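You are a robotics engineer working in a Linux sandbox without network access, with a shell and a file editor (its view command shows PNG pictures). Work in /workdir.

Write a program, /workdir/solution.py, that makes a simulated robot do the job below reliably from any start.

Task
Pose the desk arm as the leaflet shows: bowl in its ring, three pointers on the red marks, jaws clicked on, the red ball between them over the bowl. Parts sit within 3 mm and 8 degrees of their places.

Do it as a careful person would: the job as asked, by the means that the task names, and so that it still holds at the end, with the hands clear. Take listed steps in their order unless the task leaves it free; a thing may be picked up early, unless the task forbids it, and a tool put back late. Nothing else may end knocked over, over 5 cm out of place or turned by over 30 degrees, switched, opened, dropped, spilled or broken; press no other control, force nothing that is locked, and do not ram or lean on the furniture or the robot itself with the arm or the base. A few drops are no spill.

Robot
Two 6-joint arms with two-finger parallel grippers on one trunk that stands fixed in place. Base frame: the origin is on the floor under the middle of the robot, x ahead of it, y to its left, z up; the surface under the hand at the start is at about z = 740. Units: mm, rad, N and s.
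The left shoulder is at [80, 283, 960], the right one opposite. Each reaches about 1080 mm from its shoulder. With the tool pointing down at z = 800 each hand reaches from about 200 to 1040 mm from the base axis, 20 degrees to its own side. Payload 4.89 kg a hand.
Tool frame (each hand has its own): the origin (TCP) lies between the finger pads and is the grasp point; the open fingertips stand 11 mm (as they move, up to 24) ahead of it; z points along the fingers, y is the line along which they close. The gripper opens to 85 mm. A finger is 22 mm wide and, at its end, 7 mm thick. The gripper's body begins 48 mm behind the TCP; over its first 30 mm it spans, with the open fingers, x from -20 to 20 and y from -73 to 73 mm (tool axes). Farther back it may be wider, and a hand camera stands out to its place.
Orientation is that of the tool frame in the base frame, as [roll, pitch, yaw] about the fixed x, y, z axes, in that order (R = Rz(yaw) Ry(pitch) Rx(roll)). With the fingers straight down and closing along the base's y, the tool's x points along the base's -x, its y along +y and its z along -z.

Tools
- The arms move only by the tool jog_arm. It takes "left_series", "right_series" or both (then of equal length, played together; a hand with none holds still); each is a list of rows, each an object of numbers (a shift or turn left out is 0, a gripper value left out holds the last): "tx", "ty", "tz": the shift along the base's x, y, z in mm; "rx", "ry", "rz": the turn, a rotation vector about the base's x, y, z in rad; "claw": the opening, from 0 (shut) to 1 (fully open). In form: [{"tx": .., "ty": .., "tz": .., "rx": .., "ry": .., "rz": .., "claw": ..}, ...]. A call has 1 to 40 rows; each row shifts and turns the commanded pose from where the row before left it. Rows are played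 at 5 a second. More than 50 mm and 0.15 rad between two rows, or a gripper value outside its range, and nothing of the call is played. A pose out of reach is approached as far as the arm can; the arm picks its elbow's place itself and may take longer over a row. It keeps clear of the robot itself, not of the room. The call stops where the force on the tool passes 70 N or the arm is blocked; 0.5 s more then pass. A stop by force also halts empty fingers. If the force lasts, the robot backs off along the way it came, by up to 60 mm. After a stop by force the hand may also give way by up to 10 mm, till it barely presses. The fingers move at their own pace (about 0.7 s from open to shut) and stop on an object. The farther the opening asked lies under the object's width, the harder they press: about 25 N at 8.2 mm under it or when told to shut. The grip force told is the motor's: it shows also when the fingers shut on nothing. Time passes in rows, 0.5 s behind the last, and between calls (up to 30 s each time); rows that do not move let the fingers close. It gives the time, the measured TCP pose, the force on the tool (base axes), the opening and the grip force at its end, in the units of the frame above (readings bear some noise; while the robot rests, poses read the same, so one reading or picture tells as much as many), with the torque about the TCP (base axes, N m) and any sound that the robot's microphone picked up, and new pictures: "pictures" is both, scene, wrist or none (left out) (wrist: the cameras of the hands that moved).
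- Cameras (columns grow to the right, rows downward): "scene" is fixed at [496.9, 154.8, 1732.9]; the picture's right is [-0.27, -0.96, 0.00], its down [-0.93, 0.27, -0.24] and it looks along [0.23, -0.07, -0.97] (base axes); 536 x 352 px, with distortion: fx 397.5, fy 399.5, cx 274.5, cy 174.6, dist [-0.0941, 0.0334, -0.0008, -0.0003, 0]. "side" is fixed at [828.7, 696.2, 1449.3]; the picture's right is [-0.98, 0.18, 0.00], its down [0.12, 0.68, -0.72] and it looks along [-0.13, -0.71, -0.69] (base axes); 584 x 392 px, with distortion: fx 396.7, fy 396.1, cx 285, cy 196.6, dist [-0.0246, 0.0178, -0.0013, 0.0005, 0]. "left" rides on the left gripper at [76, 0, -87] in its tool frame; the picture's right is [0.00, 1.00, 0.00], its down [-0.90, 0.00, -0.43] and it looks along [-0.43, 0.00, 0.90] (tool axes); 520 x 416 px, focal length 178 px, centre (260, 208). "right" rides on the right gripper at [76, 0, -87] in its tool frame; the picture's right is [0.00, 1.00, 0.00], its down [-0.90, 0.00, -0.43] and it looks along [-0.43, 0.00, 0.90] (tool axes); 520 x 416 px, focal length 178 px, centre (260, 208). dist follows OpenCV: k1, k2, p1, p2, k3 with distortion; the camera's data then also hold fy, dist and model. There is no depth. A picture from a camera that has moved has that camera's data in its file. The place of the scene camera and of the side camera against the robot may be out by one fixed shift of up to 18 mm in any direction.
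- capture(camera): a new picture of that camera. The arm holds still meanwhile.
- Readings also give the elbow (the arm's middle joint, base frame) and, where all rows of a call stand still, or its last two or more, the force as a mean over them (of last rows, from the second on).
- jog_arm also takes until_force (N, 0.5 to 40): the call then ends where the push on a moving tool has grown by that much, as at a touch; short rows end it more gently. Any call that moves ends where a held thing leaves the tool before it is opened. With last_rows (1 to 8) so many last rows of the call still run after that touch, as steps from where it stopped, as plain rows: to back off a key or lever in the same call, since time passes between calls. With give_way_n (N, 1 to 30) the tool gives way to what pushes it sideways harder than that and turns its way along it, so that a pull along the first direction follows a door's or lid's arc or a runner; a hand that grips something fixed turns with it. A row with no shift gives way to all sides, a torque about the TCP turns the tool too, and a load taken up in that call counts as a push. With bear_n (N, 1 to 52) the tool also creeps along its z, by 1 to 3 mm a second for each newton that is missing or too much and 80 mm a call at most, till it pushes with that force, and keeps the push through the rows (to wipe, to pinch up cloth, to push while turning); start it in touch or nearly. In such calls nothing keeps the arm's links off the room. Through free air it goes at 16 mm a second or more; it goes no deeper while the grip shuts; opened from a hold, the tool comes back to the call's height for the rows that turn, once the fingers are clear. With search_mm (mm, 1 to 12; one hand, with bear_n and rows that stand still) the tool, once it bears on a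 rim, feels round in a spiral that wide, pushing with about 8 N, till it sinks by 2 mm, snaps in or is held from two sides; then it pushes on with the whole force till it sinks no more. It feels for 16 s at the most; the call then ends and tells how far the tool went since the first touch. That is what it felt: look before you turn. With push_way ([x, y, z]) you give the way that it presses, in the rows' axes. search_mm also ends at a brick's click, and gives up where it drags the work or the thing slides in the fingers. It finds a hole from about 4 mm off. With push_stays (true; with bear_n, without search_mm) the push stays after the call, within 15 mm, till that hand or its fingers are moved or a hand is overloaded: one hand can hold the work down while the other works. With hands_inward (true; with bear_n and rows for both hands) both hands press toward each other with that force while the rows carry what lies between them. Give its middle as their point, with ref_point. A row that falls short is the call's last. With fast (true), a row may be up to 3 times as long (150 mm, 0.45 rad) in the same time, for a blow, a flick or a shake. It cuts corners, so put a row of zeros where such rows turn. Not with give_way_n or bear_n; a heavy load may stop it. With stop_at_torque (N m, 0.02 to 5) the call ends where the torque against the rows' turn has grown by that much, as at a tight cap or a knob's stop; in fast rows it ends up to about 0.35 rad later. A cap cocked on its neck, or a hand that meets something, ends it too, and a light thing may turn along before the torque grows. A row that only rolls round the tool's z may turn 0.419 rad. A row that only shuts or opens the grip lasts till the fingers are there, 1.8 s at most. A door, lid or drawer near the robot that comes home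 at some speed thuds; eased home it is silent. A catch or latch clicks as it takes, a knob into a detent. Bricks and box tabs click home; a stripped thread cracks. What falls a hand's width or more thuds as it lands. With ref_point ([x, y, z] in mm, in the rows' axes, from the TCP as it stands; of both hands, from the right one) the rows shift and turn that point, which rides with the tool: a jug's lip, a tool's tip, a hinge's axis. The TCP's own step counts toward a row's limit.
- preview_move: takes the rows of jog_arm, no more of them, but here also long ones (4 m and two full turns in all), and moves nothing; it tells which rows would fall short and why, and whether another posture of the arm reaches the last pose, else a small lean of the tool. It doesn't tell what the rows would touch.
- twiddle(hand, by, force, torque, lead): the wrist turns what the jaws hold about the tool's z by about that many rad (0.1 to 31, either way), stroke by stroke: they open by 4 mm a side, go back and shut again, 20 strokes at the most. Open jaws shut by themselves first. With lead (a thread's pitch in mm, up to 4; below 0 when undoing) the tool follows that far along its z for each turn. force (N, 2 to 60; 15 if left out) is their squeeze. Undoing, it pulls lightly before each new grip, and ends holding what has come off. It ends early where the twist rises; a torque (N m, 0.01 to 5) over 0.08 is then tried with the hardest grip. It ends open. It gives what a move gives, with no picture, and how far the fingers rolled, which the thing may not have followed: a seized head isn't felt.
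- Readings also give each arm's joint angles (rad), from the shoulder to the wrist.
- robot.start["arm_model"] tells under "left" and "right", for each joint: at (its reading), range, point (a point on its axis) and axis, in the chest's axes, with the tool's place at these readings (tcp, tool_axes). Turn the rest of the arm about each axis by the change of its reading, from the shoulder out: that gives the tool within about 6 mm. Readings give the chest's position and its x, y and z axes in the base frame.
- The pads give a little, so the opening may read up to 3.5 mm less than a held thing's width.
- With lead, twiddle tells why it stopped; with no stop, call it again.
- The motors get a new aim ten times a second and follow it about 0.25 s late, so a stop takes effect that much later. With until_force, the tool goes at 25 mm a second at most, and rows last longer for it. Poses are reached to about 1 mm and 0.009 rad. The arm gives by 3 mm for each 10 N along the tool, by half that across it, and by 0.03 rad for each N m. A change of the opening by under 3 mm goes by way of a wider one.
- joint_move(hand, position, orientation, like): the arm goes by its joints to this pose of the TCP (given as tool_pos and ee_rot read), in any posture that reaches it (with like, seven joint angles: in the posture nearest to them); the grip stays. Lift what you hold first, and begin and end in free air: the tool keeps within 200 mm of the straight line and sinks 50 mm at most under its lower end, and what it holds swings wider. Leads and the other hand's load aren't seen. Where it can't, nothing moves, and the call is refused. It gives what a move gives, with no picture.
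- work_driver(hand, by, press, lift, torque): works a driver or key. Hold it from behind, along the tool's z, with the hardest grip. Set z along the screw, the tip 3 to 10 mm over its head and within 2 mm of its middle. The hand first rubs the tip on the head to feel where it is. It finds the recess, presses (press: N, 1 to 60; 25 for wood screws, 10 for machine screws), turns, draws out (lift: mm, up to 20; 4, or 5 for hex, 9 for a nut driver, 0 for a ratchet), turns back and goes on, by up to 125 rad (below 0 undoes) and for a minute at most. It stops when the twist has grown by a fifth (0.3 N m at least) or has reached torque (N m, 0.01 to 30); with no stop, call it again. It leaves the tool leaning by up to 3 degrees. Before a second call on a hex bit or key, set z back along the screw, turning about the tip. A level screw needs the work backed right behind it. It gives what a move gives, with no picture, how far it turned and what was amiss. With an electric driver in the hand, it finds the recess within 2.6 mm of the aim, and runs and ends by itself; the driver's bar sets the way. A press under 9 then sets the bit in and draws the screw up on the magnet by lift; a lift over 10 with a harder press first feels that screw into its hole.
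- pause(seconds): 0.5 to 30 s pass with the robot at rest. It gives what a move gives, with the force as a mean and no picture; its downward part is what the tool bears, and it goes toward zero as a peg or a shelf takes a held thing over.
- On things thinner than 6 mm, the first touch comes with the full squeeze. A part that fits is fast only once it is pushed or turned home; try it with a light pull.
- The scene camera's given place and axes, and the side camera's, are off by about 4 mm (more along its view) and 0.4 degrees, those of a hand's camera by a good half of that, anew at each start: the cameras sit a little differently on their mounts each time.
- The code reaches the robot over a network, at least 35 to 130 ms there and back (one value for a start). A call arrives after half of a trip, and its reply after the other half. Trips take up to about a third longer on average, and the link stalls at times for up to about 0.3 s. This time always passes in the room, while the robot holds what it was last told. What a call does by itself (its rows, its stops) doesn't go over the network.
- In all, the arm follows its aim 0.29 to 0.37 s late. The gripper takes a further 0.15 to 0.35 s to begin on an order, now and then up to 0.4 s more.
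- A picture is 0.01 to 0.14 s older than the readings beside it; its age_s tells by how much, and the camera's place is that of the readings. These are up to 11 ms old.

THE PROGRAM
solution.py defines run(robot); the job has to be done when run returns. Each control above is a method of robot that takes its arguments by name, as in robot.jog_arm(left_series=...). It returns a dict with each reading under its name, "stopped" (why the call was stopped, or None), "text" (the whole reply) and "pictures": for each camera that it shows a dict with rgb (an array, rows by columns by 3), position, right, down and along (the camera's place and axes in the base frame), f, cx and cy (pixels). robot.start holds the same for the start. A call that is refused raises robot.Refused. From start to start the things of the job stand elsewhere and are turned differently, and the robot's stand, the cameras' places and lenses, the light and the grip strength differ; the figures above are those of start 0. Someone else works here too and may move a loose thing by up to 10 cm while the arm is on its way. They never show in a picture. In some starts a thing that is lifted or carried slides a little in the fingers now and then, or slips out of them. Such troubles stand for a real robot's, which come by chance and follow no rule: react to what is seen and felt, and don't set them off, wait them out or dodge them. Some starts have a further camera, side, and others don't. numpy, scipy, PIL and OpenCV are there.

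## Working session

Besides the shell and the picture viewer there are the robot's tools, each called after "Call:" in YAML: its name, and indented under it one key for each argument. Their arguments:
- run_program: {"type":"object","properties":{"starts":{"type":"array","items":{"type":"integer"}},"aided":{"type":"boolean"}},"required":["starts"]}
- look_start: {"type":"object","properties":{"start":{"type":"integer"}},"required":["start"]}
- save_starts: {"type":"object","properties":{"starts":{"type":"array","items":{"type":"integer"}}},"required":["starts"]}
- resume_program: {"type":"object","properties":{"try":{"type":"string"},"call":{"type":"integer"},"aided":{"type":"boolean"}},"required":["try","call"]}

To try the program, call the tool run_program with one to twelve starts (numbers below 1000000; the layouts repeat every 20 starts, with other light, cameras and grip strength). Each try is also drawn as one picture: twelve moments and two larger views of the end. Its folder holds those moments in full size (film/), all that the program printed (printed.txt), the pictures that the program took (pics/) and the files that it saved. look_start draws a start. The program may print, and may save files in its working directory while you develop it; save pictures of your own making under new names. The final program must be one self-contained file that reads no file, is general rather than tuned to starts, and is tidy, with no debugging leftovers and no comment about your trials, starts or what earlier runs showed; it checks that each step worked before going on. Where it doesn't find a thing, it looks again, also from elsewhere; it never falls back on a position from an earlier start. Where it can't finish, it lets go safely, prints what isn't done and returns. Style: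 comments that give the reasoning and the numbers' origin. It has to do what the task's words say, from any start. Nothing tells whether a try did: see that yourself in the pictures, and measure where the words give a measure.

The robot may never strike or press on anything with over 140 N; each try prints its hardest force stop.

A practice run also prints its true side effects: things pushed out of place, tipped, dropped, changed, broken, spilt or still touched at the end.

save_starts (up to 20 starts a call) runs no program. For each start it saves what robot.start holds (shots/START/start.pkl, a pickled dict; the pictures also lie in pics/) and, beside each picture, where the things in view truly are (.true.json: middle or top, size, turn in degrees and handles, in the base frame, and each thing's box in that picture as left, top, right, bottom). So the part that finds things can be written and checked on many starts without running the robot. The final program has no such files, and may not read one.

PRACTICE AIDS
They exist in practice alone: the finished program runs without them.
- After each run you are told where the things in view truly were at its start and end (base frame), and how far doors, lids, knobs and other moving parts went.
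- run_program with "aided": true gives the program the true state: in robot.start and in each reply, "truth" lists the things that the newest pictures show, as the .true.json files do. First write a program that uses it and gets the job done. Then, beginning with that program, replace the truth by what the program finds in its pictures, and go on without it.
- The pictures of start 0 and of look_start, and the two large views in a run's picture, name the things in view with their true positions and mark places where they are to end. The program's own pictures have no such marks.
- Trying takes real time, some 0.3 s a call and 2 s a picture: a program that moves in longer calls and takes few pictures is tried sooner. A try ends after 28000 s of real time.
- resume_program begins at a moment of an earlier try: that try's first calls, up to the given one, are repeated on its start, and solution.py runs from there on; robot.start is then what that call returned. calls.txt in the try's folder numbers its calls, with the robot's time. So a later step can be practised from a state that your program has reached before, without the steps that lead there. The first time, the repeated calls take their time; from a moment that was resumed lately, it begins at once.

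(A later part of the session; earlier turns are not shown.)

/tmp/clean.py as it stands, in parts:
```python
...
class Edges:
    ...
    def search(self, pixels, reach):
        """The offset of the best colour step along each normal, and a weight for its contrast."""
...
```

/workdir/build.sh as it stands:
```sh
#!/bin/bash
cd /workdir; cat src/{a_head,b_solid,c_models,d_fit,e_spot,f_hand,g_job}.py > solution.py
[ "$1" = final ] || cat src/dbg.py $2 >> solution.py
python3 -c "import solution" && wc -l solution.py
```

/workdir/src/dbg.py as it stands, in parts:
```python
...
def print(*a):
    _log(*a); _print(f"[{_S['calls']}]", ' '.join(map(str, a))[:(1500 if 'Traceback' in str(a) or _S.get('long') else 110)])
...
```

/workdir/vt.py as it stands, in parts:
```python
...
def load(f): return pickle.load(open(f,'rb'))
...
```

Call:
run_program:
  starts: [1000,1001,1002,1003,1004,1005,1006,1007,1008,1009]

```text
start 1000: the program ran to its end; ended at 572 s after 333 calls; force stops 0; side effects: none; picture: runs/044_start1000/film.png
truly, at the start (base frame, mm): target bowl middle [839.0, -170.0, 778.0], turned 149.0 degrees; red trial ball middle [865.0, 305.0, 758.0], turned 90.0 degrees; orange jaw middle [722.0, 279.0, 748.0], turned 89.0 degrees; white jaw middle [804.0, 280.0, 748.0], turned 107.0 degrees; green trial ball middle [865.0, 355.0, 758.0], turned 90.0 degrees; arm turntable middle [764.0, -55.0, 794.0], turned to -30.0 degrees (shut -60.0, open 75.0); yellow trial ball middle [865.0, 255.0, 758.0], turned 90.0 degrees; upper arm link middle [801.0, 9.0, 810.0], turned to -0.0 degrees (shut -5.0, open 100.0); green bus lead middle [753.0, 600.0, 743.0]; green bus plug middle [854.0, 574.0, 747.0], turned -90.0 degrees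; forearm link middle [842.0, 79.0, 809.0], turned to 0.0 degrees (shut -20.0, open 90.0); leaflet middle [1004.0, 229.0, 873.0], turned -87.0 degrees; green bus plug middle [854.0, 626.0, 747.0], turned -90.0 degrees
truly, at the end (base frame, mm): target bowl middle [715.0, 139.0, 786.0], turned 149.0 degrees; red trial ball middle [714.0, 137.0, 889.0], turned 106.0 degrees; orange jaw middle [702.0, 115.0, 882.0], turned 135.0 degrees; white jaw middle [736.0, 123.0, 882.0], turned 135.0 degrees
truly, parts that move: arm turntable turns from -60 (shut) to 75 (open) degrees: -30 at the start, -30.1 to 15.6 on the way, 14.8 at the end; upper arm link turns from -5 (shut) to 100 (open) degrees: -0 at the start, -0 to 45.2 on the way, 45.1 at the end; forearm link turns from -20 (shut) to 90 (open) degrees: 0 at the start, -1.4 to 45.4 on the way, 45.2 at the end

start 1001: the program ran to its end; ended at 621 s after 408 calls; force stops 0; side effects: none; picture: runs/044_start1001/film.png
truly, at the start (base frame, mm): target bowl middle [812.0, -354.0, 778.0], turned 159.0 degrees; red trial ball middle [915.0, 205.0, 758.0], turned 90.0 degrees; orange jaw middle [722.0, 201.0, 748.0], turned 109.0 degrees; white jaw middle [846.0, 198.0, 748.0], turned 137.0 degrees; green trial ball middle [915.0, 255.0, 758.0], turned 90.0 degrees; arm turntable middle [814.0, -155.0, 794.0], turned to -30.0 degrees (shut -60.0, open 75.0); yellow trial ball middle [915.0, 155.0, 758.0], turned 90.0 degrees; upper arm link middle [851.0, -91.0, 810.0], turned to -0.0 degrees (shut -5.0, open 100.0); green bus lead middle [803.0, 500.0, 743.0]; forearm link middle [892.0, -21.0, 809.0], turned to 0.0 degrees (shut -20.0, open 90.0); green bus plug middle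 [904.0, 474.0, 747.0], turned -90.0 degrees; leaflet middle [1071.0, 162.0, 873.0], turned -93.0 degrees
truly, at the end (base frame, mm): target bowl middle [765.0, 38.0, 786.0], turned 161.0 degrees; red trial ball middle [763.0, 37.0, 888.0], turned 110.0 degrees; orange jaw middle [751.0, 15.0, 881.0], turned 135.0 degrees; white jaw middle [785.0, 23.0, 881.0], turned 135.0 degrees
truly, parts that move: arm turntable turns from -60 (shut) to 75 (open) degrees: -30 at the start, -30.2 to 15.6 on the way, 15 at the end; upper arm link turns from -5 (shut) to 100 (open) degrees: -0 at the start, -0 to 45.6 on the way, 44.9 at the end; forearm link turns from -20 (shut) to 90 (open) degrees: 0 at the start, -1.9 to 45.4 on the way, 45.3 at the end

start 1002: the program ran to its end; ended at 631 s after 419 calls; force stops 0; side effects: none; picture: runs/044_start1002/film.png
truly, at the start (base frame, mm): target bowl middle [745.0, -269.0, 778.0], turned 94.0 degrees; red trial ball middle [915.0, 305.0, 758.0], turned 90.0 degrees; orange jaw middle [637.0, 216.0, 748.0], turned 111.0 degrees; white jaw middle [837.0, 308.0, 748.0], turned 104.0 degrees; arm turntable middle [814.0, -55.0, 794.0], turned to -30.0 degrees (shut -60.0, open 75.0); upper arm link middle [851.0, 9.0, 810.0], turned to -0.0 degrees (shut -5.0, open 100.0); green bus lead middle [803.0, 600.0, 743.0]; green trial ball middle [915.0, 355.0, 758.0], turned 90.0 degrees; yellow trial ball middle [915.0, 255.0, 758.0], turned 90.0 degrees; green bus plug middle [904.0, 574.0, 747.0], turned -90.0 degrees
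truly, at the end (base frame, mm): target bowl middle [765.0, 138.0, 786.0], turned 92.0 degrees; red trial ball middle [763.0, 137.0, 888.0], turned 105.0 degrees; orange jaw middle [751.0, 115.0, 881.0], turned 135.0 degrees; white jaw middle [785.0, 123.0, 881.0], turned 135.0 degrees
truly, parts that move: arm turntable turns from -60 (shut) to 75 (open) degrees: -30 at the start, -30.4 to 15.9 on the way, 15.1 at the end; upper arm link turns from -5 (shut) to 100 (open) degrees: -0 at the start, -0.1 to 45.6 on the way, 44.9 at the end; forearm link turns from -20 (shut) to 90 (open) degrees: 0 at the start, -1.2 to 45.7 on the way, 45.5 at the end
Trouble: the orange jaw is no longer where it was seen

start 1003: the program ran to its end; ended at 627 s after 353 calls; force stops 0; side effects: none; picture: runs/044_start1003/film.png
truly, at the start (base frame, mm): target bowl middle [841.0, -268.0, 778.0], turned 21.0 degrees; red trial ball middle [865.0, 255.0, 758.0], turned 90.0 degrees; orange jaw middle [605.0, 205.0, 748.0], turned 143.0 degrees; white jaw middle [791.0, 236.0, 748.0], turned -108.0 degrees; arm turntable middle [764.0, -105.0, 794.0], turned to -30.0 degrees (shut -60.0, open 75.0); upper arm link middle [801.0, -41.0, 810.0], turned to -0.0 degrees (shut -5.0, open 100.0); green bus lead middle [753.0, 550.0, 743.0]; green trial ball middle [865.0, 305.0, 758.0], turned 90.0 degrees; yellow trial ball middle [865.0, 205.0, 758.0], turned 90.0 degrees
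truly, at the end (base frame, mm): target bowl middle [714.0, 88.0, 786.0], turned 15.0 degrees; red trial ball middle [714.0, 87.0, 889.0], turned 104.0 degrees; orange jaw middle [702.0, 65.0, 881.0], turned 134.0 degrees; white jaw middle [735.0, 73.0, 881.0], turned 135.0 degrees
truly, parts that move: arm turntable turns from -60 (shut) to 75 (open) degrees: -30 at the start, -30.4 to 15.3 on the way, 14.9 at the end; upper arm link turns from -5 (shut) to 100 (open) degrees: -0 at the start, -0 to 44.9 on the way, 44.9 at the end; forearm link turns from -20 (shut) to 90 (open) degrees: 0 at the start, -1.6 to 45.1 on the way, 44.9 at the end

start 1004: the program ran to its end; ended at 634 s after 385 calls; force stops 0; side effects: none; picture: runs/044_start1004/film.png
truly, at the start (base frame, mm): target bowl middle [687.0, -308.0, 778.0], turned 62.0 degrees; red trial ball middle [815.0, 205.0, 758.0], turned 90.0 degrees; orange jaw middle [634.0, 174.0, 748.0], turned 106.0 degrees; white jaw middle [744.0, 190.0, 748.0], turned 126.0 degrees; arm turntable middle [714.0, -155.0, 794.0], turned to -30.0 degrees (shut -60.0, open 75.0); green bus lead middle [703.0, 500.0, 743.0]; upper arm link middle [751.0, -91.0, 810.0], turned to -0.0 degrees (shut -5.0, open 100.0); green trial ball middle [815.0, 255.0, 758.0], turned 90.0 degrees; green bus plug middle [804.0, 474.0, 747.0], turned -90.0 degrees; green bus plug middle [804.0, 526.0, 747.0], turned -90.0 degrees; yellow trial ball middle [815.0, 155.0, 758.0], turned 90.0 degrees; forearm link middle [792.0, -21.0, 809.0], turned to 0.0 degrees (shut -20.0, open 90.0); white bus lead middle [703.0, 630.0, 743.0]; white bus plug middle [804.0, 604.0, 747.0], turned -90.0 degrees
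truly, at the end (base frame, mm): target bowl middle [664.0, 38.0, 786.0], turned 64.0 degrees; red trial ball middle [664.0, 37.0, 888.0], turned 103.0 degrees; orange jaw middle [651.0, 15.0, 881.0], turned 135.0 degrees; white jaw middle [685.0, 23.0, 881.0], turned 135.0 degrees
truly, parts that move: arm turntable turns from -60 (shut) to 75 (open) degrees: -30 at the start, -30.4 to 15.6 on the way, 15 at the end; upper arm link turns from -5 (shut) to 100 (open) degrees: -0 at the start, -0.1 to 45.8 on the way, 44.8 at the end; forearm link turns from -20 (shut) to 90 (open) degrees: 0 at the start, -2.5 to 46.1 on the way, 45.2 at the end

start 1005: the program ran to its end; ended at 566 s after 341 calls; force stops 0; side effects: none; picture: runs/044_start1005/film.png
truly, at the start (base frame, mm): target bowl middle [657.0, -248.0, 778.0], turned 80.0 degrees; red trial ball middle [765.0, 305.0, 758.0], turned 90.0 degrees; orange jaw middle [604.0, 312.0, 748.0], turned 111.0 degrees; white jaw middle [683.0, 260.0, 748.0], turned 122.0 degrees; arm turntable middle [664.0, -55.0, 794.0], turned to -30.0 degrees (shut -60.0, open 75.0); upper arm link middle [701.0, 9.0, 810.0], turned to -0.0 degrees (shut -5.0, open 100.0); green trial ball middle [765.0, 355.0, 758.0], turned 90.0 degrees; yellow trial ball middle [765.0, 255.0, 758.0], turned 90.0 degrees; forearm link middle [742.0, 79.0, 809.0], turned to 0.0 degrees (shut -20.0, open 90.0); green bus lead middle [653.0, 600.0, 743.0]; green bus plug middle [754.0, 574.0, 747.0], turned -90.0 degrees; leaflet middle [959.0, 239.0, 873.0], turned -88.0 degrees; green bus plug middle [754.0, 626.0, 747.0], turned -90.0 degrees
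truly, at the end (base frame, mm): target bowl middle [615.0, 138.0, 786.0], turned 82.0 degrees; red trial ball middle [614.0, 137.0, 889.0], turned 107.0 degrees; orange jaw middle [602.0, 115.0, 882.0], turned 135.0 degrees; white jaw middle [636.0, 123.0, 882.0], turned 134.0 degrees; green bus lead middle [653.0, 600.0, 743.0]
truly, parts that move: arm turntable turns from -60 (shut) to 75 (open) degrees: -30 at the start, -30.3 to 15.6 on the way, 14.9 at the end; upper arm link turns from -5 (shut) to 100 (open) degrees: -0 at the start, -0 to 45.2 on the way, 44.9 at the end; forearm link turns from -20 (shut) to 90 (open) degrees: 0 at the start, -1.1 to 45.4 on the way, 45 at the end

start 1006: the program ran to its end; ended at 817 s after 499 calls; force stops 0; side effects: none; picture: runs/044_start1006/film.png
truly, at the start (base frame, mm): target bowl middle [677.0, -369.0, 778.0], turned 133.0 degrees; red trial ball middle [815.0, 155.0, 758.0], turned 90.0 degrees; orange jaw middle [610.0, 125.0, 748.0], turned 126.0 degrees; white jaw middle [709.0, 144.0, 748.0], turned 115.0 degrees; arm turntable middle [714.0, -205.0, 794.0], turned to -30.0 degrees (shut -60.0, open 75.0); upper arm link middle [751.0, -141.0, 810.0], turned to -0.0 degrees (shut -5.0, open 100.0); forearm link middle [792.0, -71.0, 809.0], turned to 0.0 degrees (shut -20.0, open 90.0); green trial ball middle [815.0, 205.0, 758.0], turned 90.0 degrees; green bus lead middle [703.0, 450.0, 743.0]; yellow trial ball middle [815.0, 105.0, 758.0], turned 90.0 degrees; green bus plug middle [804.0, 424.0, 747.0], turned -90.0 degrees; green bus plug middle [804.0, 476.0, 747.0], turned -90.0 degrees
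truly, at the end (base frame, mm): target bowl middle [664.0, -12.0, 786.0], turned 137.0 degrees; red trial ball middle [664.0, -13.0, 889.0], turned 107.0 degrees; orange jaw middle [651.0, -35.0, 881.0], turned 135.0 degrees; white jaw middle [686.0, -27.0, 881.0], turned 135.0 degrees
truly, parts that move: arm turntable turns from -60 (shut) to 75 (open) degrees: -30 at the start, -30.3 to 15.5 on the way, 14.9 at the end; upper arm link turns from -5 (shut) to 100 (open) degrees: -0 at the start, -0.1 to 45.2 on the way, 45.1 at the end; forearm link turns from -20 (shut) to 90 (open) degrees: 0 at the start, -2.1 to 45.7 on the way, 45.3 at the end

start 1007: the program ran to its end; ended at 654 s after 401 calls; force stops 0; side effects: none; picture: runs/044_start1007/film.png
truly, at the start (base frame, mm): target bowl middle [720.0, -208.0, 778.0], turned 168.0 degrees; red trial ball middle [765.0, 355.0, 758.0], turned 90.0 degrees; orange jaw middle [536.0, 304.0, 748.0], turned 122.0 degrees; white jaw middle [655.0, 357.0, 748.0], turned 112.0 degrees; arm turntable middle [664.0, -5.0, 794.0], turned to -30.0 degrees (shut -60.0, open 75.0); upper arm link middle [701.0, 59.0, 810.0], turned to -0.0 degrees (shut -5.0, open 100.0); forearm link middle [742.0, 129.0, 809.0], turned to 0.0 degrees (shut -20.0, open 90.0); green trial ball middle [765.0, 405.0, 758.0], turned 90.0 degrees; yellow trial ball middle [765.0, 305.0, 758.0], turned 90.0 degrees; green bus lead middle [653.0, 650.0, 743.0]; green bus plug middle [754.0, 624.0, 747.0], turned -90.0 degrees; leaflet middle [959.0, 293.0, 873.0], turned -96.0 degrees
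truly, at the end (base frame, mm): target bowl middle [613.0, 187.0, 786.0], turned 167.0 degrees; red trial ball middle [613.0, 186.0, 890.0], turned 105.0 degrees; orange jaw middle [601.0, 164.0, 882.0], turned 135.0 degrees; white jaw middle [635.0, 172.0, 882.0], turned 136.0 degrees; green bus lead middle [653.0, 650.0, 743.0]
truly, parts that move: arm turntable turns from -60 (shut) to 75 (open) degrees: -30 at the start, -30.1 to 15.5 on the way, 15.2 at the end; upper arm link turns from -5 (shut) to 100 (open) degrees: -0 at the start, -0 to 45.3 on the way, 45.2 at the end; forearm link turns from -20 (shut) to 90 (open) degrees: 0 at the start, -1.2 to 45.6 on the way, 45.1 at the end
Trouble: the orange jaw is no longer where it was seen

start 1008: the program ran to its end; ended at 651 s after 369 calls; force stops 0; side effects: none; picture: runs/044_start1008/film.png
truly, at the start (base frame, mm): target bowl middle [948.0, -307.0, 778.0], turned -84.0 degrees; red trial ball middle [915.0, 305.0, 758.0], turned 90.0 degrees; orange jaw middle [696.0, 262.0, 748.0], turned 137.0 degrees; white jaw middle [806.0, 295.0, 748.0], turned 121.0 degrees; arm turntable middle [814.0, -55.0, 794.0], turned to -30.0 degrees (shut -60.0, open 75.0); upper arm link middle [851.0, 9.0, 810.0], turned to -0.0 degrees (shut -5.0, open 100.0); green trial ball middle [915.0, 355.0, 758.0], turned 90.0 degrees; yellow trial ball middle [915.0, 255.0, 758.0], turned 90.0 degrees; green bus lead middle [803.0, 600.0, 743.0]; forearm link middle [892.0, 79.0, 809.0], turned to 0.0 degrees (shut -20.0, open 90.0); green bus plug middle [904.0, 574.0, 747.0], turned -90.0 degrees
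truly, at the end (base frame, mm): target bowl middle [764.0, 138.0, 786.0], turned -90.0 degrees; red trial ball middle [763.0, 136.0, 890.0], turned 106.0 degrees; orange jaw middle [751.0, 113.0, 883.0], turned 135.0 degrees; white jaw middle [784.0, 121.0, 883.0], turned 135.0 degrees
truly, parts that move: arm turntable turns from -60 (shut) to 75 (open) degrees: -30 at the start, -30.2 to 15.6 on the way, 15.3 at the end; upper arm link turns from -5 (shut) to 100 (open) degrees: -0 at the start, -0 to 45.9 on the way, 45.9 at the end; forearm link turns from -20 (shut) to 90 (open) degrees: 0 at the start, -1.3 to 45.8 on the way, 45.8 at the end
Trouble: the bowl does not sit right in the fingers

start 1009: the program ran to its end; ended at 578 s after 347 calls; force stops 0; side effects: none; picture: runs/044_start1009/film.png
truly, at the start (base frame, mm): target bowl middle [718.0, -199.0, 778.0], turned -103.0 degrees; red trial ball middle [815.0, 355.0, 758.0], turned 90.0 degrees; orange jaw middle [659.0, 362.0, 748.0], turned 105.0 degrees; white jaw middle [743.0, 327.0, 748.0], turned 108.0 degrees; arm turntable middle [714.0, -5.0, 794.0], turned to -30.0 degrees (shut -60.0, open 75.0); upper arm link middle [751.0, 59.0, 810.0], turned to -0.0 degrees (shut -5.0, open 100.0); yellow trial ball middle [815.0, 305.0, 758.0], turned 90.0 degrees; green trial ball middle [815.0, 405.0, 758.0], turned 90.0 degrees; forearm link middle [792.0, 129.0, 809.0], turned to 0.0 degrees (shut -20.0, open 90.0); green bus lead middle [703.0, 650.0, 743.0]
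truly, at the end (base frame, mm): target bowl middle [664.0, 187.0, 786.0], turned -103.0 degrees; red trial ball middle [664.0, 186.0, 890.0], turned 106.0 degrees; orange jaw middle [652.0, 164.0, 882.0], turned 134.0 degrees; white jaw middle [685.0, 172.0, 882.0], turned 135.0 degrees
truly, parts that move: arm turntable turns from -60 (shut) to 75 (open) degrees: -30 at the start, -30.3 to 15.7 on the way, 14.9 at the end; upper arm link turns from -5 (shut) to 100 (open) degrees: -0 at the start, -0 to 45.4 on the way, 45.4 at the end; forearm link turns from -20 (shut) to 90 (open) degrees: 0 at the start, -1.7 to 45.3 on the way, 45.3 at the end
```

View /workdir/runs/044_start1008/film.png

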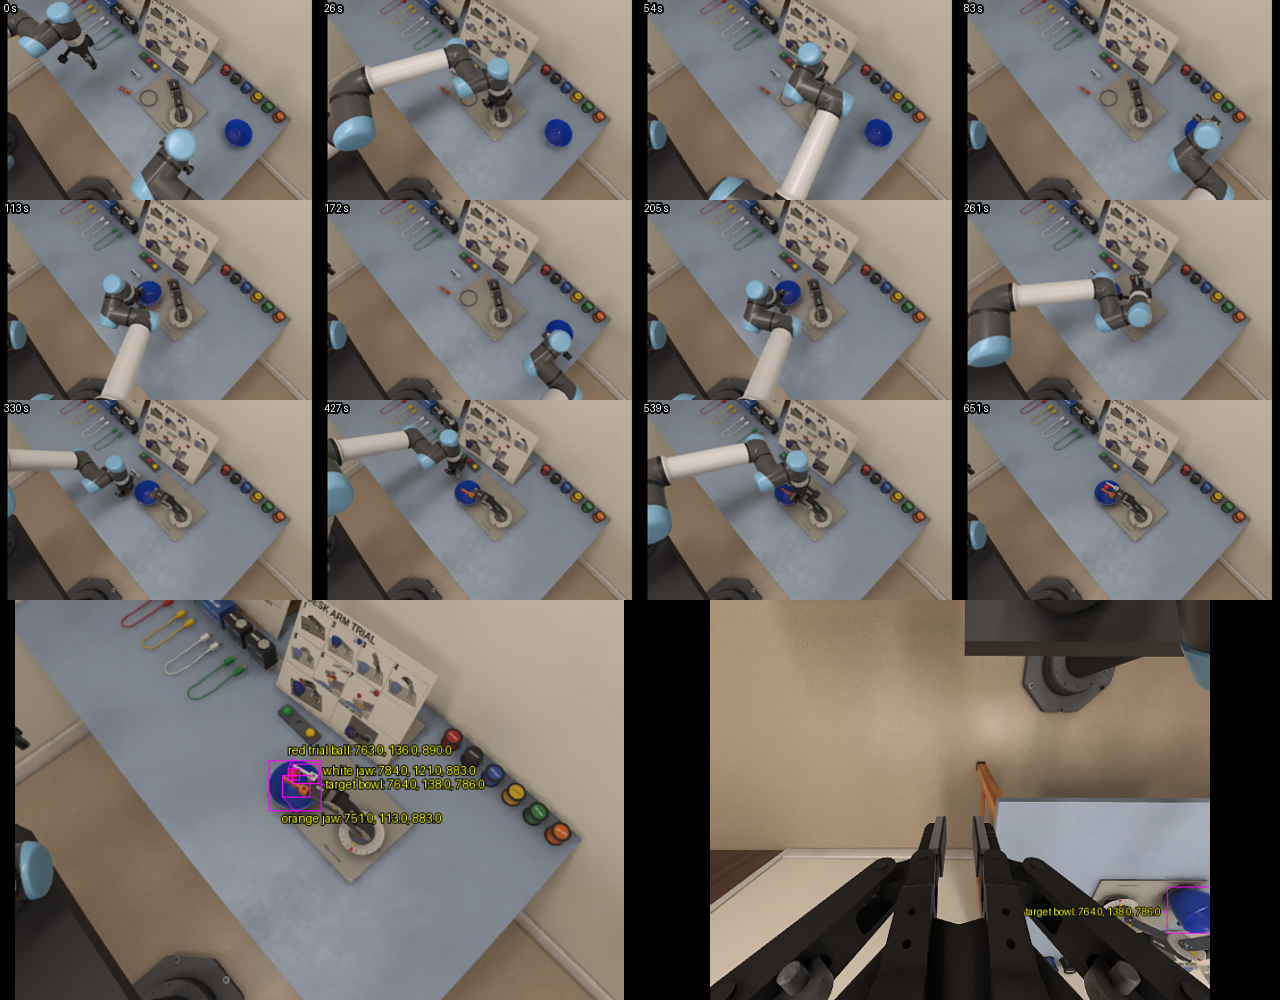

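```bash
cd /workdir; grep -il "thud" runs/044_*/calls.txt; head -5 runs/044_start1008/calls.txt; grep -c snap runs/044_*/calls.txt; python3 - <<'E'
import glob,re,pickle,numpy as np
rows=[]
for d in sorted(glob.glob('runs/04[023]_*')+glob.glob('runs/03[12]_*')):
    L=open(d+'/log.txt').read().splitlines()
    ex=[l for i,l in enumerate(L[:-1]) if 'examine bowl True' in l and any('bowl_placed True' in x for x in L[i+1:i+3])]
    if not ex: continue
    v=pickle.load(open(sorted(glob.glob(d+'/v0*.pkl'))[3],'rb'))
    try: P=np.array(v['truth']['arm turntable']['pivot'][:2])
    except KeyError: continue
    f=lambda l:(np.array(re.search(r'rel \[([^\]]*)\]',l).group(1).split(),float)[:2], np.array(eval(re.search(r'true (\[[^\]]*\])',l).group(1)))[:2])
    a,t=f(ex[0]); b,t2=f(ex[-1])
    rows.append(np.r_[a,b,t2-P-(-51.5,192.1)])
R=np.array(rows); np.set_printoptions(precision=2,suppress=True)
print(len(R),'first, last, true: mean',R.mean(0),'sd',R.std(0))
for k in range(3): print(np.sort(np.linalg.norm(R[:,2*k:2*k+2],axis=1))[-12:])
print('true-first',(R[:,4:]-R[:,:2]).mean(0),(R[:,4:]-R[:,:2]).std(0))
E
```

```text
1 0.1 s preview_move
2 4.1 s jog_arm
3 6.2 s jog_arm
4 6.3 s preview_move
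5 10.0 s jog_arm
runs/044_start1000/calls.txt:0
runs/044_start1001/calls.txt:0
runs/044_start1002/calls.txt:0
runs/044_start1003/calls.txt:0
runs/044_start1004/calls.txt:0
runs/044_start1005/calls.txt:0
runs/044_start1006/calls.txt:0
runs/044_start1007/calls.txt:0
runs/044_start1008/calls.txt:0
runs/044_start1009/calls.txt:0
56 first, last, true: mean [0.37 0.6  0.45 0.43 0.54 0.44] sd [0.75 0.6  0.73 0.57 0.71 0.63]
[1.51 1.53 1.58 1.6  1.66 1.67 1.78 1.79 1.86 2.02 2.05 2.06]
[1.45 1.48 1.54 1.55 1.56 1.59 1.62 1.74 1.79 1.8  1.91 1.93]
[1.5  1.75 1.75 1.75 1.75 1.75 1.75 1.75 1.75 1.86 1.86 1.96]
true-first [ 0.16 -0.16] [0.44 0.44]
```

```bash
cd /workdir; for s in 1008 1002 1007; do ls runs/044_start$s/pics | grep png | tr '\n' ' ' | cut -c1-1000; echo; done
```

```text
000_left.png 000_right.png 000_scene.png 000_side.png 007_left.png 012_left.png 016_left.png 019_left.png 024_left.png 027_left.png 037_right.png 040_right.png 044_right.png 050_right.png 053_right.png 057_right.png 061_right.png 066_right.png 071_right.png 074_right.png 085_right.png 094_right.png 100_right.png 104_right.png 107_right.png 112_right.png 114_right.png 135_right.png 139_right.png 144_left.png 148_left.png 158_left.png 160_left.png 163_left.png 165_left.png 167_left.png 169_left.png 172_left.png 174_left.png 176_left.png 178_left.png 184_left.png 190_left.png 193_left.png 197_left.png 200_left.png 204_left.png 207_left.png 212_left.png 235_left.png 241_left.png 244_left.png 247_left.png 251_left.png 254_left.png 257_left.png 262_left.png 264_left.png 273_left.png 295_left.png 301_left.png 304_left.png 307_left.png 321_left.png 323_left.png 325_left.png 327_left.png 329_left.png 331_left.png 333_left.png 339_left.png 345_left.png 348_left.png 351_left.png 354_left.png 359_

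000_left.png 000_right.png 000_scene.png 000_side.png 007_left.png 012_left.png 016_left.png 019_left.png 024_left.png 027_left.png 037_right.png 040_right.png 044_right.png 050_right.png 053_right.png 057_right.png 061_right.png 065_right.png 070_right.png 072_right.png 084_right.png 086_right.png 107_right.png 111_right.png 117_left.png 120_left.png 141_left.png 143_left.png 146_left.png 148_left.png 150_left.png 152_left.png 155_left.png 157_left.png 159_left.png 162_left.png 164_left.png 166_left.png 168_left.png 170_left.png 172_left.png 174_left.png 180_left.png 186_left.png 202_left.png 204_left.png 210_left.png 216_left.png 219_left.png 223_left.png 226_left.png 231_left.png 233_left.png 238_left.png 241_left.png 245_left.png 248_left.png 252_left.png 254_left.png 264_left.png 290_left.png 296_left.png 299_left.png 303_left.png 306_left.png 309_left.png 312_left.png 317_left.png 319_left.png 328_left.png 352_left.png 358_left.png 361_left.png 364_left.png 382_left.png 384_left.

000_left.png 000_right.png 000_scene.png 000_side.png 007_left.png 011_left.png 015_left.png 018_left.png 023_left.png 026_left.png 035_right.png 038_right.png 042_right.png 046_right.png 049_right.png 053_right.png 057_right.png 061_right.png 066_right.png 068_right.png 074_right.png 076_right.png 107_right.png 110_right.png 115_right.png 117_right.png 127_right.png 129_right.png 146_right.png 150_right.png 155_left.png 159_left.png 178_left.png 180_left.png 182_left.png 185_left.png 187_left.png 189_left.png 191_left.png 193_left.png 196_left.png 201_left.png 204_left.png 218_left.png 223_left.png 226_left.png 230_left.png 233_left.png 236_left.png 241_left.png 246_left.png 249_left.png 252_left.png 256_left.png 260_left.png 262_left.png 268_left.png 292_left.png 295_left.png 298_left.png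 301_left.png 305_left.png 308_left.png 311_left.png 316_left.png 318_left.png 323_left.png 345_left.png 348_left.png 352_left.png 355_left.png 373_left.png 375_left.png 380_left.png 383_left.png 386
```

Call:
run_program:
  starts: [1010,1011,1012,1013,1014,1015,1016,1017,1018,1019]

```text
start 1010: the program ran to its end; ended at 656 s after 372 calls; force stops 0; side effects: none; picture: runs/045_start1010/film.png
truly, at the start (base frame, mm): target bowl middle [745.0, -301.0, 778.0], turned 122.0 degrees; red trial ball middle [815.0, 255.0, 758.0], turned 90.0 degrees; orange jaw middle [611.0, 232.0, 748.0], turned 106.0 degrees; white jaw middle [723.0, 261.0, 748.0], turned 112.0 degrees; arm turntable middle [714.0, -105.0, 794.0], turned to -30.0 degrees (shut -60.0, open 75.0); upper arm link middle [751.0, -41.0, 810.0], turned to -0.0 degrees (shut -5.0, open 100.0); forearm link middle [792.0, 29.0, 809.0], turned to 0.0 degrees (shut -20.0, open 90.0); green trial ball middle [815.0, 305.0, 758.0], turned 90.0 degrees; green bus lead middle [703.0, 550.0, 743.0]; yellow trial ball middle [815.0, 205.0, 758.0], turned 90.0 degrees
truly, at the end (base frame, mm): target bowl middle [663.0, 87.0, 786.0], turned 100.0 degrees; red trial ball middle [664.0, 87.0, 890.0], turned 105.0 degrees; orange jaw middle [652.0, 65.0, 882.0], turned 135.0 degrees; white jaw middle [685.0, 73.0, 882.0], turned 135.0 degrees
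truly, parts that move: arm turntable turns from -60 (shut) to 75 (open) degrees: -30 at the start, -30.4 to 15.1 on the way, 14.9 at the end; upper arm link turns from -5 (shut) to 100 (open) degrees: -0 at the start, -0 to 44.8 on the way, 44.6 at the end; forearm link turns from -20 (shut) to 90 (open) degrees: 0 at the start, -1.1 to 45.1 on the way, 44.3 at the end
Trouble: the bowl does not sit right in the fingers

start 1011: the program ran to its end; ended at 681 s after 442 calls; force stops 0; side effects: none; picture: runs/045_start1011/film.png
truly, at the start (base frame, mm): target bowl middle [819.0, -425.0, 778.0], turned -81.0 degrees; red trial ball middle [915.0, 155.0, 758.0], turned 90.0 degrees; orange jaw middle [652.0, 40.0, 748.0], turned 115.0 degrees; white jaw middle [765.0, 137.0, 748.0], turned 110.0 degrees; arm turntable middle [814.0, -205.0, 794.0], turned to -30.0 degrees (shut -60.0, open 75.0); upper arm link middle [851.0, -141.0, 810.0], turned to -0.0 degrees (shut -5.0, open 100.0); green trial ball middle [915.0, 205.0, 758.0], turned 90.0 degrees; green bus lead middle [803.0, 450.0, 743.0]; yellow trial ball middle [915.0, 105.0, 758.0], turned 90.0 degrees; green bus plug middle [904.0, 424.0, 747.0], turned -90.0 degrees; forearm link middle [892.0, -71.0, 809.0], turned to 0.0 degrees (shut -20.0, open 90.0)
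truly, at the end (base frame, mm): target bowl middle [764.0, -12.0, 786.0], turned -83.0 degrees; red trial ball middle [764.0, -13.0, 889.0], turned 105.0 degrees; orange jaw middle [752.0, -35.0, 882.0], turned 134.0 degrees; white jaw middle [785.0, -27.0, 882.0], turned 135.0 degrees
truly, parts that move: arm turntable turns from -60 (shut) to 75 (open) degrees: -30 at the start, -30.1 to 15.5 on the way, 15 at the end; upper arm link turns from -5 (shut) to 100 (open) degrees: -0 at the start, -0 to 46.4 on the way, 45.1 at the end; forearm link turns from -20 (shut) to 90 (open) degrees: 0 at the start, -2 to 45.5 on the way, 45.2 at the end

start 1012: the program ran to its end; ended at 908 s after 583 calls; force stops 0; side effects: none; picture: runs/045_start1012/film.png
truly, at the start (base frame, mm): target bowl middle [694.0, -457.0, 778.0], turned 85.0 degrees; red trial ball middle [865.0, 155.0, 758.0], turned 90.0 degrees; orange jaw middle [587.0, 41.0, 748.0], turned 107.0 degrees; white jaw middle [794.0, 131.0, 748.0], turned 124.0 degrees; green bus lead middle [753.0, 450.0, 743.0]; green trial ball middle [865.0, 205.0, 758.0], turned 90.0 degrees; green bus plug middle [854.0, 424.0, 747.0], turned -90.0 degrees; arm turntable middle [764.0, -205.0, 794.0], turned to -30.0 degrees (shut -60.0, open 75.0); green bus plug middle [854.0, 476.0, 747.0], turned -90.0 degrees; upper arm link middle [801.0, -141.0, 810.0], turned to -0.0 degrees (shut -5.0, open 100.0); yellow trial ball middle [865.0, 105.0, 758.0], turned 90.0 degrees; white bus lead middle [753.0, 580.0, 743.0]; white bus plug middle [854.0, 554.0, 747.0], turned -90.0 degrees; forearm link middle [842.0, -71.0, 809.0], turned to 0.0 degrees (shut -20.0, open 90.0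); white bus plug middle [854.0, 606.0, 747.0], turned -90.0 degrees
truly, at the end (base frame, mm): target bowl middle [714.0, -14.0, 786.0], turned 90.0 degrees; red trial ball middle [713.0, -14.0, 889.0], turned 97.0 degrees; orange jaw middle [701.0, -36.0, 882.0], turned 135.0 degrees; white jaw middle [735.0, -28.0, 882.0], turned 135.0 degrees
truly, parts that move: arm turntable turns from -60 (shut) to 75 (open) degrees: -30 at the start, -30 to 16.3 on the way, 15.1 at the end; upper arm link turns from -5 (shut) to 100 (open) degrees: -0 at the start, -0 to 46.5 on the way, 45.5 at the end; forearm link turns from -20 (shut) to 90 (open) degrees: 0 at the start, -2.3 to 45.9 on the way, 45.9 at the end

start 1013: the program ran to its end; ended at 602 s after 361 calls; force stops 0; side effects: none; picture: runs/045_start1013/film.png
truly, at the start (base frame, mm): target bowl middle [644.0, -292.0, 778.0], turned -140.0 degrees; red trial ball middle [815.0, 255.0, 758.0], turned 90.0 degrees; orange jaw middle [541.0, 183.0, 748.0], turned 113.0 degrees; white jaw middle [678.0, 226.0, 748.0], turned 151.0 degrees; arm turntable middle [714.0, -105.0, 794.0], turned to -30.0 degrees (shut -60.0, open 75.0); upper arm link middle [751.0, -41.0, 810.0], turned to -0.0 degrees (shut -5.0, open 100.0); forearm link middle [792.0, 29.0, 809.0], turned to 0.0 degrees (shut -20.0, open 90.0); yellow trial ball middle [815.0, 205.0, 758.0], turned 90.0 degrees; green trial ball middle [815.0, 305.0, 758.0], turned 90.0 degrees
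truly, at the end (base frame, mm): target bowl middle [664.0, 87.0, 786.0], turned -141.0 degrees; red trial ball middle [664.0, 87.0, 888.0], turned 105.0 degrees; orange jaw middle [651.0, 65.0, 881.0], turned 135.0 degrees; white jaw middle [685.0, 73.0, 881.0], turned 135.0 degrees
truly, parts that move: arm turntable turns from -60 (shut) to 75 (open) degrees: -30 at the start, -30.5 to 15.2 on the way, 14.9 at the end; upper arm link turns from -5 (shut) to 100 (open) degrees: -0 at the start, -0.1 to 45.8 on the way, 44.9 at the end; forearm link turns from -20 (shut) to 90 (open) degrees: 0 at the start, -1.6 to 46.2 on the way, 45.5 at the end
Trouble: the right hand ended 314 mm from its aim: stopped in row 10 (right hand): the held thing left the tool; the commanded pose is now the measured one

start 1014: the program ran to its end; ended at 668 s after 397 calls; force stops 0; side effects: none; picture: runs/045_start1014/film.png
truly, at the start (base frame, mm): target bowl middle [733.0, -291.0, 778.0], turned -9.0 degrees; red trial ball middle [715.0, 205.0, 758.0], turned 90.0 degrees; orange jaw middle [447.0, 129.0, 748.0], turned 104.0 degrees; white jaw middle [584.0, 174.0, 748.0], turned 120.0 degrees; arm turntable middle [614.0, -155.0, 794.0], turned to -30.0 degrees (shut -60.0, open 75.0); upper arm link middle [651.0, -91.0, 810.0], turned to -0.0 degrees (shut -5.0, open 100.0); green trial ball middle [715.0, 255.0, 758.0], turned 90.0 degrees; yellow trial ball middle [715.0, 155.0, 758.0], turned 90.0 degrees; forearm link middle [692.0, -21.0, 809.0], turned to 0.0 degrees (shut -20.0, open 90.0); leaflet middle [905.0, 154.0, 873.0], turned -83.0 degrees; green bus plug middle [704.0, 474.0, 747.0], turned -90.0 degrees; green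 bus lead middle [603.0, 500.0, 743.0]; green bus plug middle [704.0, 526.0, 747.0], turned -90.0 degrees
truly, at the end (base frame, mm): target bowl middle [564.0, 38.0, 786.0], turned -12.0 degrees; red trial ball middle [564.0, 37.0, 888.0], turned 103.0 degrees; orange jaw middle [552.0, 15.0, 881.0], turned 135.0 degrees; white jaw middle [586.0, 23.0, 881.0], turned 135.0 degrees; green bus lead middle [603.0, 500.0, 743.0]; white bus lead middle [603.0, 630.0, 743.0]
truly, parts that move: arm turntable turns from -60 (shut) to 75 (open) degrees: -30 at the start, -30.2 to 15.5 on the way, 14.8 at the end; upper arm link turns from -5 (shut) to 100 (open) degrees: -0 at the start, -0 to 46.2 on the way, 45.1 at the end; forearm link turns from -20 (shut) to 90 (open) degrees: 0 at the start, -1.2 to 46 on the way, 45.7 at the end

start 1015: the program ran to its end; ended at 599 s after 362 calls; force stops 0; side effects: none; picture: runs/045_start1015/film.png
truly, at the start (base frame, mm): target bowl middle [743.0, -293.0, 778.0], turned -30.0 degrees; red trial ball middle [865.0, 305.0, 758.0], turned 90.0 degrees; orange jaw middle [671.0, 283.0, 748.0], turned 120.0 degrees; white jaw middle [768.0, 295.0, 748.0], turned 135.0 degrees; green trial ball middle [865.0, 355.0, 758.0], turned 90.0 degrees; arm turntable middle [764.0, -55.0, 794.0], turned to -30.0 degrees (shut -60.0, open 75.0); yellow trial ball middle [865.0, 255.0, 758.0], turned 90.0 degrees; forearm link middle [842.0, 79.0, 809.0], turned to 0.0 degrees (shut -20.0, open 90.0); upper arm link middle [801.0, 9.0, 810.0], turned to -0.0 degrees (shut -5.0, open 100.0); green bus lead middle [753.0, 600.0, 743.0]; green bus plug middle [854.0, 574.0, 747.0], turned -90.0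 degrees
truly, at the end (base frame, mm): target bowl middle [714.0, 137.0, 786.0], turned -32.0 degrees; red trial ball middle [715.0, 137.0, 890.0], turned 104.0 degrees; orange jaw middle [703.0, 114.0, 882.0], turned 134.0 degrees; white jaw middle [736.0, 122.0, 882.0], turned 135.0 degrees
truly, parts that move: arm turntable turns from -60 (shut) to 75 (open) degrees: -30 at the start, -30.2 to 15.4 on the way, 14.7 at the end; forearm link turns from -20 (shut) to 90 (open) degrees: 0 at the start, -1 to 45.9 on the way, 45.6 at the end; upper arm link turns from -5 (shut) to 100 (open) degrees: -0 at the start, -0 to 45.6 on the way, 45.5 at the end

start 1016: the program ran to its end; ended at 596 s after 354 calls; force stops 0; side effects: none; picture: runs/045_start1016/film.png
truly, at the start (base frame, mm): target bowl middle [590.0, -205.0, 778.0], turned 80.0 degrees; red trial ball middle [815.0, 305.0, 758.0], turned 90.0 degrees; orange jaw middle [536.0, 218.0, 748.0], turned 90.0 degrees; white jaw middle [730.0, 271.0, 748.0], turned 132.0 degrees; arm turntable middle [714.0, -55.0, 794.0], turned to -30.0 degrees (shut -60.0, open 75.0); upper arm link middle [751.0, 9.0, 810.0], turned to -0.0 degrees (shut -5.0, open 100.0); green trial ball middle [815.0, 355.0, 758.0], turned 90.0 degrees; yellow trial ball middle [815.0, 255.0, 758.0], turned 90.0 degrees; forearm link middle [792.0, 79.0, 809.0], turned to 0.0 degrees (shut -20.0, open 90.0); green bus lead middle [703.0, 600.0, 743.0]
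truly, at the end (base frame, mm): target bowl middle [663.0, 137.0, 786.0], turned 80.0 degrees; red trial ball middle [663.0, 136.0, 890.0], turned 106.0 degrees; orange jaw middle [651.0, 114.0, 882.0], turned 135.0 degrees; white jaw middle [684.0, 122.0, 882.0], turned 136.0 degrees
truly, parts that move: arm turntable turns from -60 (shut) to 75 (open) degrees: -30 at the start, -30.1 to 15.7 on the way, 15.3 at the end; upper arm link turns from -5 (shut) to 100 (open) degrees: -0 at the start, -0.1 to 45.8 on the way, 45.3 at the end; forearm link turns from -20 (shut) to 90 (open) degrees: 0 at the start, -1.2 to 45.4 on the way, 45.2 at the end

start 1017: the program ran to its end; ended at 837 s after 471 calls; force stops 0; side effects: none; picture: runs/045_start1017/film.png
truly, at the start (base frame, mm): target bowl middle [833.0, -326.0, 778.0], turned -110.0 degrees; red trial ball middle [915.0, 205.0, 758.0], turned 90.0 degrees; orange jaw middle [773.0, 174.0, 748.0], turned 100.0 degrees; white jaw middle [831.0, 186.0, 748.0], turned 109.0 degrees; arm turntable middle [814.0, -155.0, 794.0], turned to -30.0 degrees (shut -60.0, open 75.0); green bus lead middle [803.0, 500.0, 743.0]; upper arm link middle [851.0, -91.0, 810.0], turned to -0.0 degrees (shut -5.0, open 100.0); green trial ball middle [915.0, 255.0, 758.0], turned 90.0 degrees; green bus plug middle [904.0, 474.0, 747.0], turned -90.0 degrees; green bus plug middle [904.0, 526.0, 747.0], turned -90.0 degrees; yellow trial ball middle [915.0, 155.0, 758.0], turned 90.0 degrees; white bus lead middle [803.0, 630.0, 743.0]; forearm link middle [892.0, -21.0, 809.0], turned to 0.0 degrees (shut -20.0, open 90.0)
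truly, at the end (base frame, mm): target bowl middle [765.0, 37.0, 786.0], turned -111.0 degrees; red trial ball middle [764.0, 37.0, 889.0], turned 106.0 degrees; orange jaw middle [752.0, 15.0, 882.0], turned 135.0 degrees; white jaw middle [786.0, 23.0, 882.0], turned 134.0 degrees
truly, parts that move: arm turntable turns from -60 (shut) to 75 (open) degrees: -30 at the start, -30.2 to 16.5 on the way, 14.9 at the end; upper arm link turns from -5 (shut) to 100 (open) degrees: -0 at the start, -0 to 49.6 on the way, 45 at the end; forearm link turns from -20 (shut) to 90 (open) degrees: 0 at the start, -1.2 to 55.6 on the way, 45.1 at the end

start 1018: the program ran to its end; ended at 747 s after 430 calls; force stops 0; side effects: none; picture: runs/045_start1018/film.png
truly, at the start (base frame, mm): target bowl middle [635.0, -312.0, 778.0], turned 85.0 degrees; red trial ball middle [815.0, 205.0, 758.0], turned 90.0 degrees; orange jaw middle [645.0, 185.0, 748.0], turned 142.0 degrees; white jaw middle [736.0, 177.0, 748.0], turned 131.0 degrees; arm turntable middle [714.0, -155.0, 794.0], turned to -30.0 degrees (shut -60.0, open 75.0); upper arm link middle [751.0, -91.0, 810.0], turned to -0.0 degrees (shut -5.0, open 100.0); forearm link middle [792.0, -21.0, 809.0], turned to 0.0 degrees (shut -20.0, open 90.0); yellow trial ball middle [815.0, 155.0, 758.0], turned 90.0 degrees; green trial ball middle [815.0, 255.0, 758.0], turned 90.0 degrees
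truly, at the end (base frame, mm): target bowl middle [665.0, 37.0, 786.0], turned 88.0 degrees; red trial ball middle [664.0, 37.0, 889.0], turned 105.0 degrees; orange jaw middle [652.0, 15.0, 881.0], turned 135.0 degrees; white jaw middle [686.0, 23.0, 881.0], turned 135.0 degrees
truly, parts that move: arm turntable turns from -60 (shut) to 75 (open) degrees: -30 at the start, -30.1 to 16.2 on the way, 14.7 at the end; upper arm link turns from -5 (shut) to 100 (open) degrees: -0 at the start, -0.2 to 46.2 on the way, 45 at the end; forearm link turns from -20 (shut) to 90 (open) degrees: 0 at the start, -2.6 to 45.5 on the way, 45.3 at the end
Trouble: the left hand ended 169 mm from its aim: stopped in row 13 (left hand): the held thing left the tool; the commanded pose is now the measured one

start 1019: the program ran to its end; ended at 760 s after 472 calls; force stops 0; side effects: none; picture: runs/045_start1019/film.png
truly, at the start (base frame, mm): target bowl middle [817.0, -335.0, 778.0], turned 128.0 degrees; red trial ball middle [915.0, 255.0, 758.0], turned 90.0 degrees; orange jaw middle [753.0, 250.0, 748.0], turned 128.0 degrees; white jaw middle [847.0, 221.0, 748.0], turned 130.0 degrees; arm turntable middle [814.0, -105.0, 794.0], turned to -30.0 degrees (shut -60.0, open 75.0); green trial ball middle [915.0, 305.0, 758.0], turned 90.0 degrees; upper arm link middle [851.0, -41.0, 810.0], turned to -0.0 degrees (shut -5.0, open 100.0); yellow trial ball middle [915.0, 205.0, 758.0], turned 90.0 degrees; green bus lead middle [803.0, 550.0, 743.0]; forearm link middle [892.0, 29.0, 809.0], turned to 0.0 degrees (shut -20.0, open 90.0); green bus plug middle [904.0, 524.0, 747.0], turned -90.0 degrees
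truly, at the end (base frame, mm): target bowl middle [764.0, 87.0, 786.0], turned 130.0 degrees; red trial ball middle [764.0, 87.0, 889.0], turned 107.0 degrees; orange jaw middle [752.0, 65.0, 882.0], turned 135.0 degrees; white jaw middle [785.0, 73.0, 882.0], turned 135.0 degrees
truly, parts that move: arm turntable turns from -60 (shut) to 75 (open) degrees: -30 at the start, -30.3 to 16 on the way, 14.9 at the end; upper arm link turns from -5 (shut) to 100 (open) degrees: -0 at the start, -0 to 45.8 on the way, 45.1 at the end; forearm link turns from -20 (shut) to 90 (open) degrees: 0 at the start, -1.8 to 46.3 on the way, 45.2 at the end
```

View /workdir/runs/045_start1017/film.png

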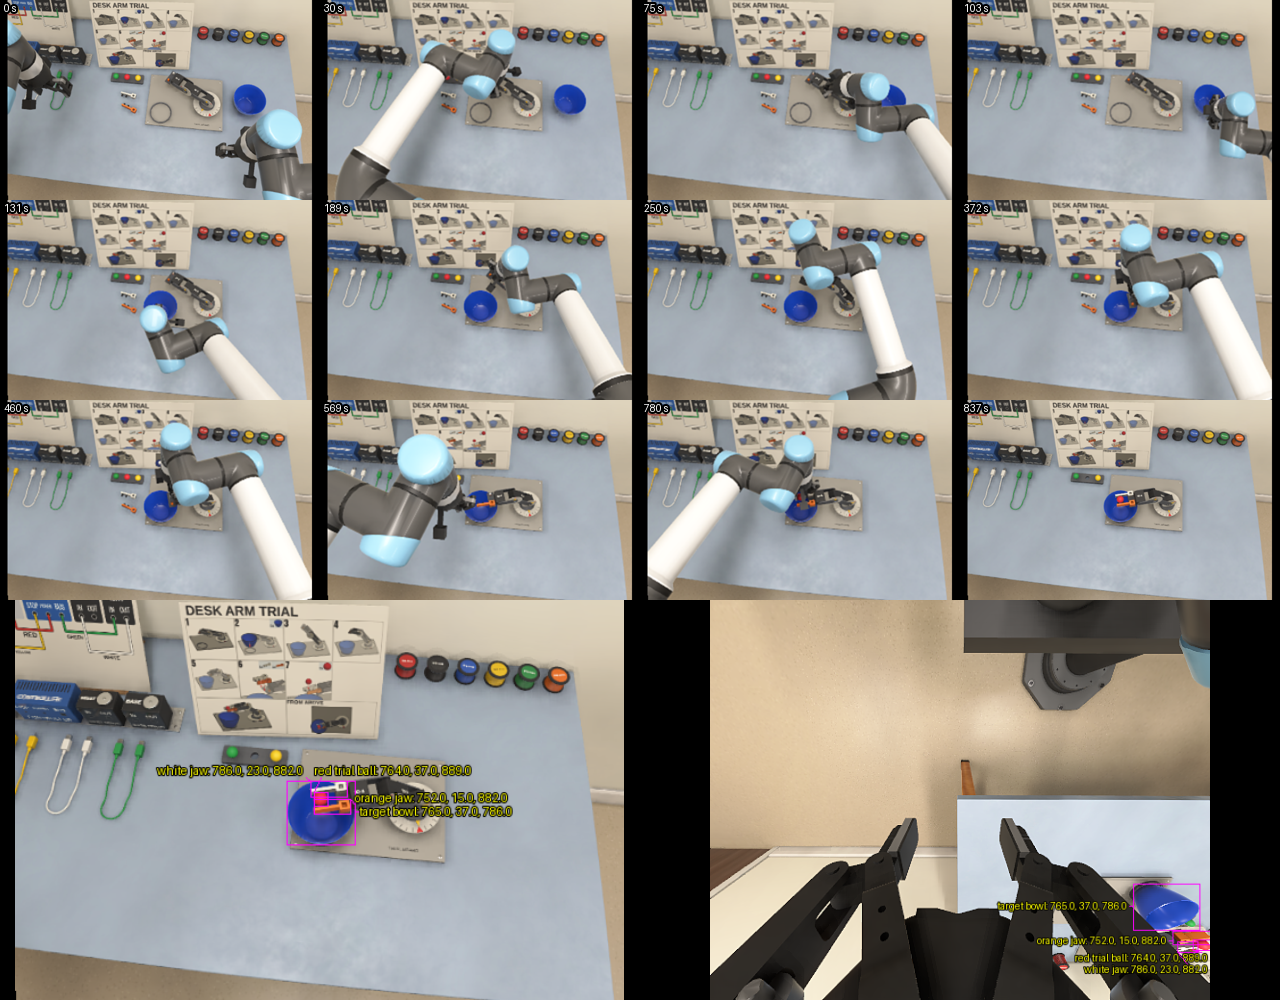

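```bash
cd /workdir; for s in 1017 1012; do python3 - <<E
import re
L=[l.split() for l in open('runs/045_start$s/calls.txt')]
print($s,' '.join(l[0] for l in L if l[-1]=='capture' or 'capture' in l))
E
done; ./build.sh
```

```text
1017 6 11 14 19 22 26 33 36 39 42 45 48 51 54 58 60 69 71 89 92 95 101 119 121 123 125 127 129 131 133 135 137 139 141 143 145 147 149 151 153 155 157 162 165 179 181 183 185 187 189 191 193 195 200 203 216 218 223 226 231 239 242 245 248 252 254 263 284 290 293 296 299 302 305 309 311 320 343 349 352 356 361 364 381 383 385 390 393 398 406 409 412 415 419 421 430 443 451 454 457 460 463 466 469
1012 6 11 14 19 22 26 32 35 38 41 44 47 50 53 57 59 68 70 94 97 101 103 110 112 136 139 142 145 154 156 158 160 162 164 166 168 170 172 174 176 178 180 182 187 190 200 202 207 210 223 225 230 233 245 247 252 255 260 266 269 272 275 279 281 290 313 319 322 325 328 331 334 338 340 349 369 375 378 381 386 389 401 403 405 407 409 411 413 415 417 422 425 430 436 439 442 445 449 451 460 472 478 481 484 487 490 495 498 511 513 515 517 519 521 526 529 534 540 543 546 551 554 571 573 578 581
1471 solution.py
```

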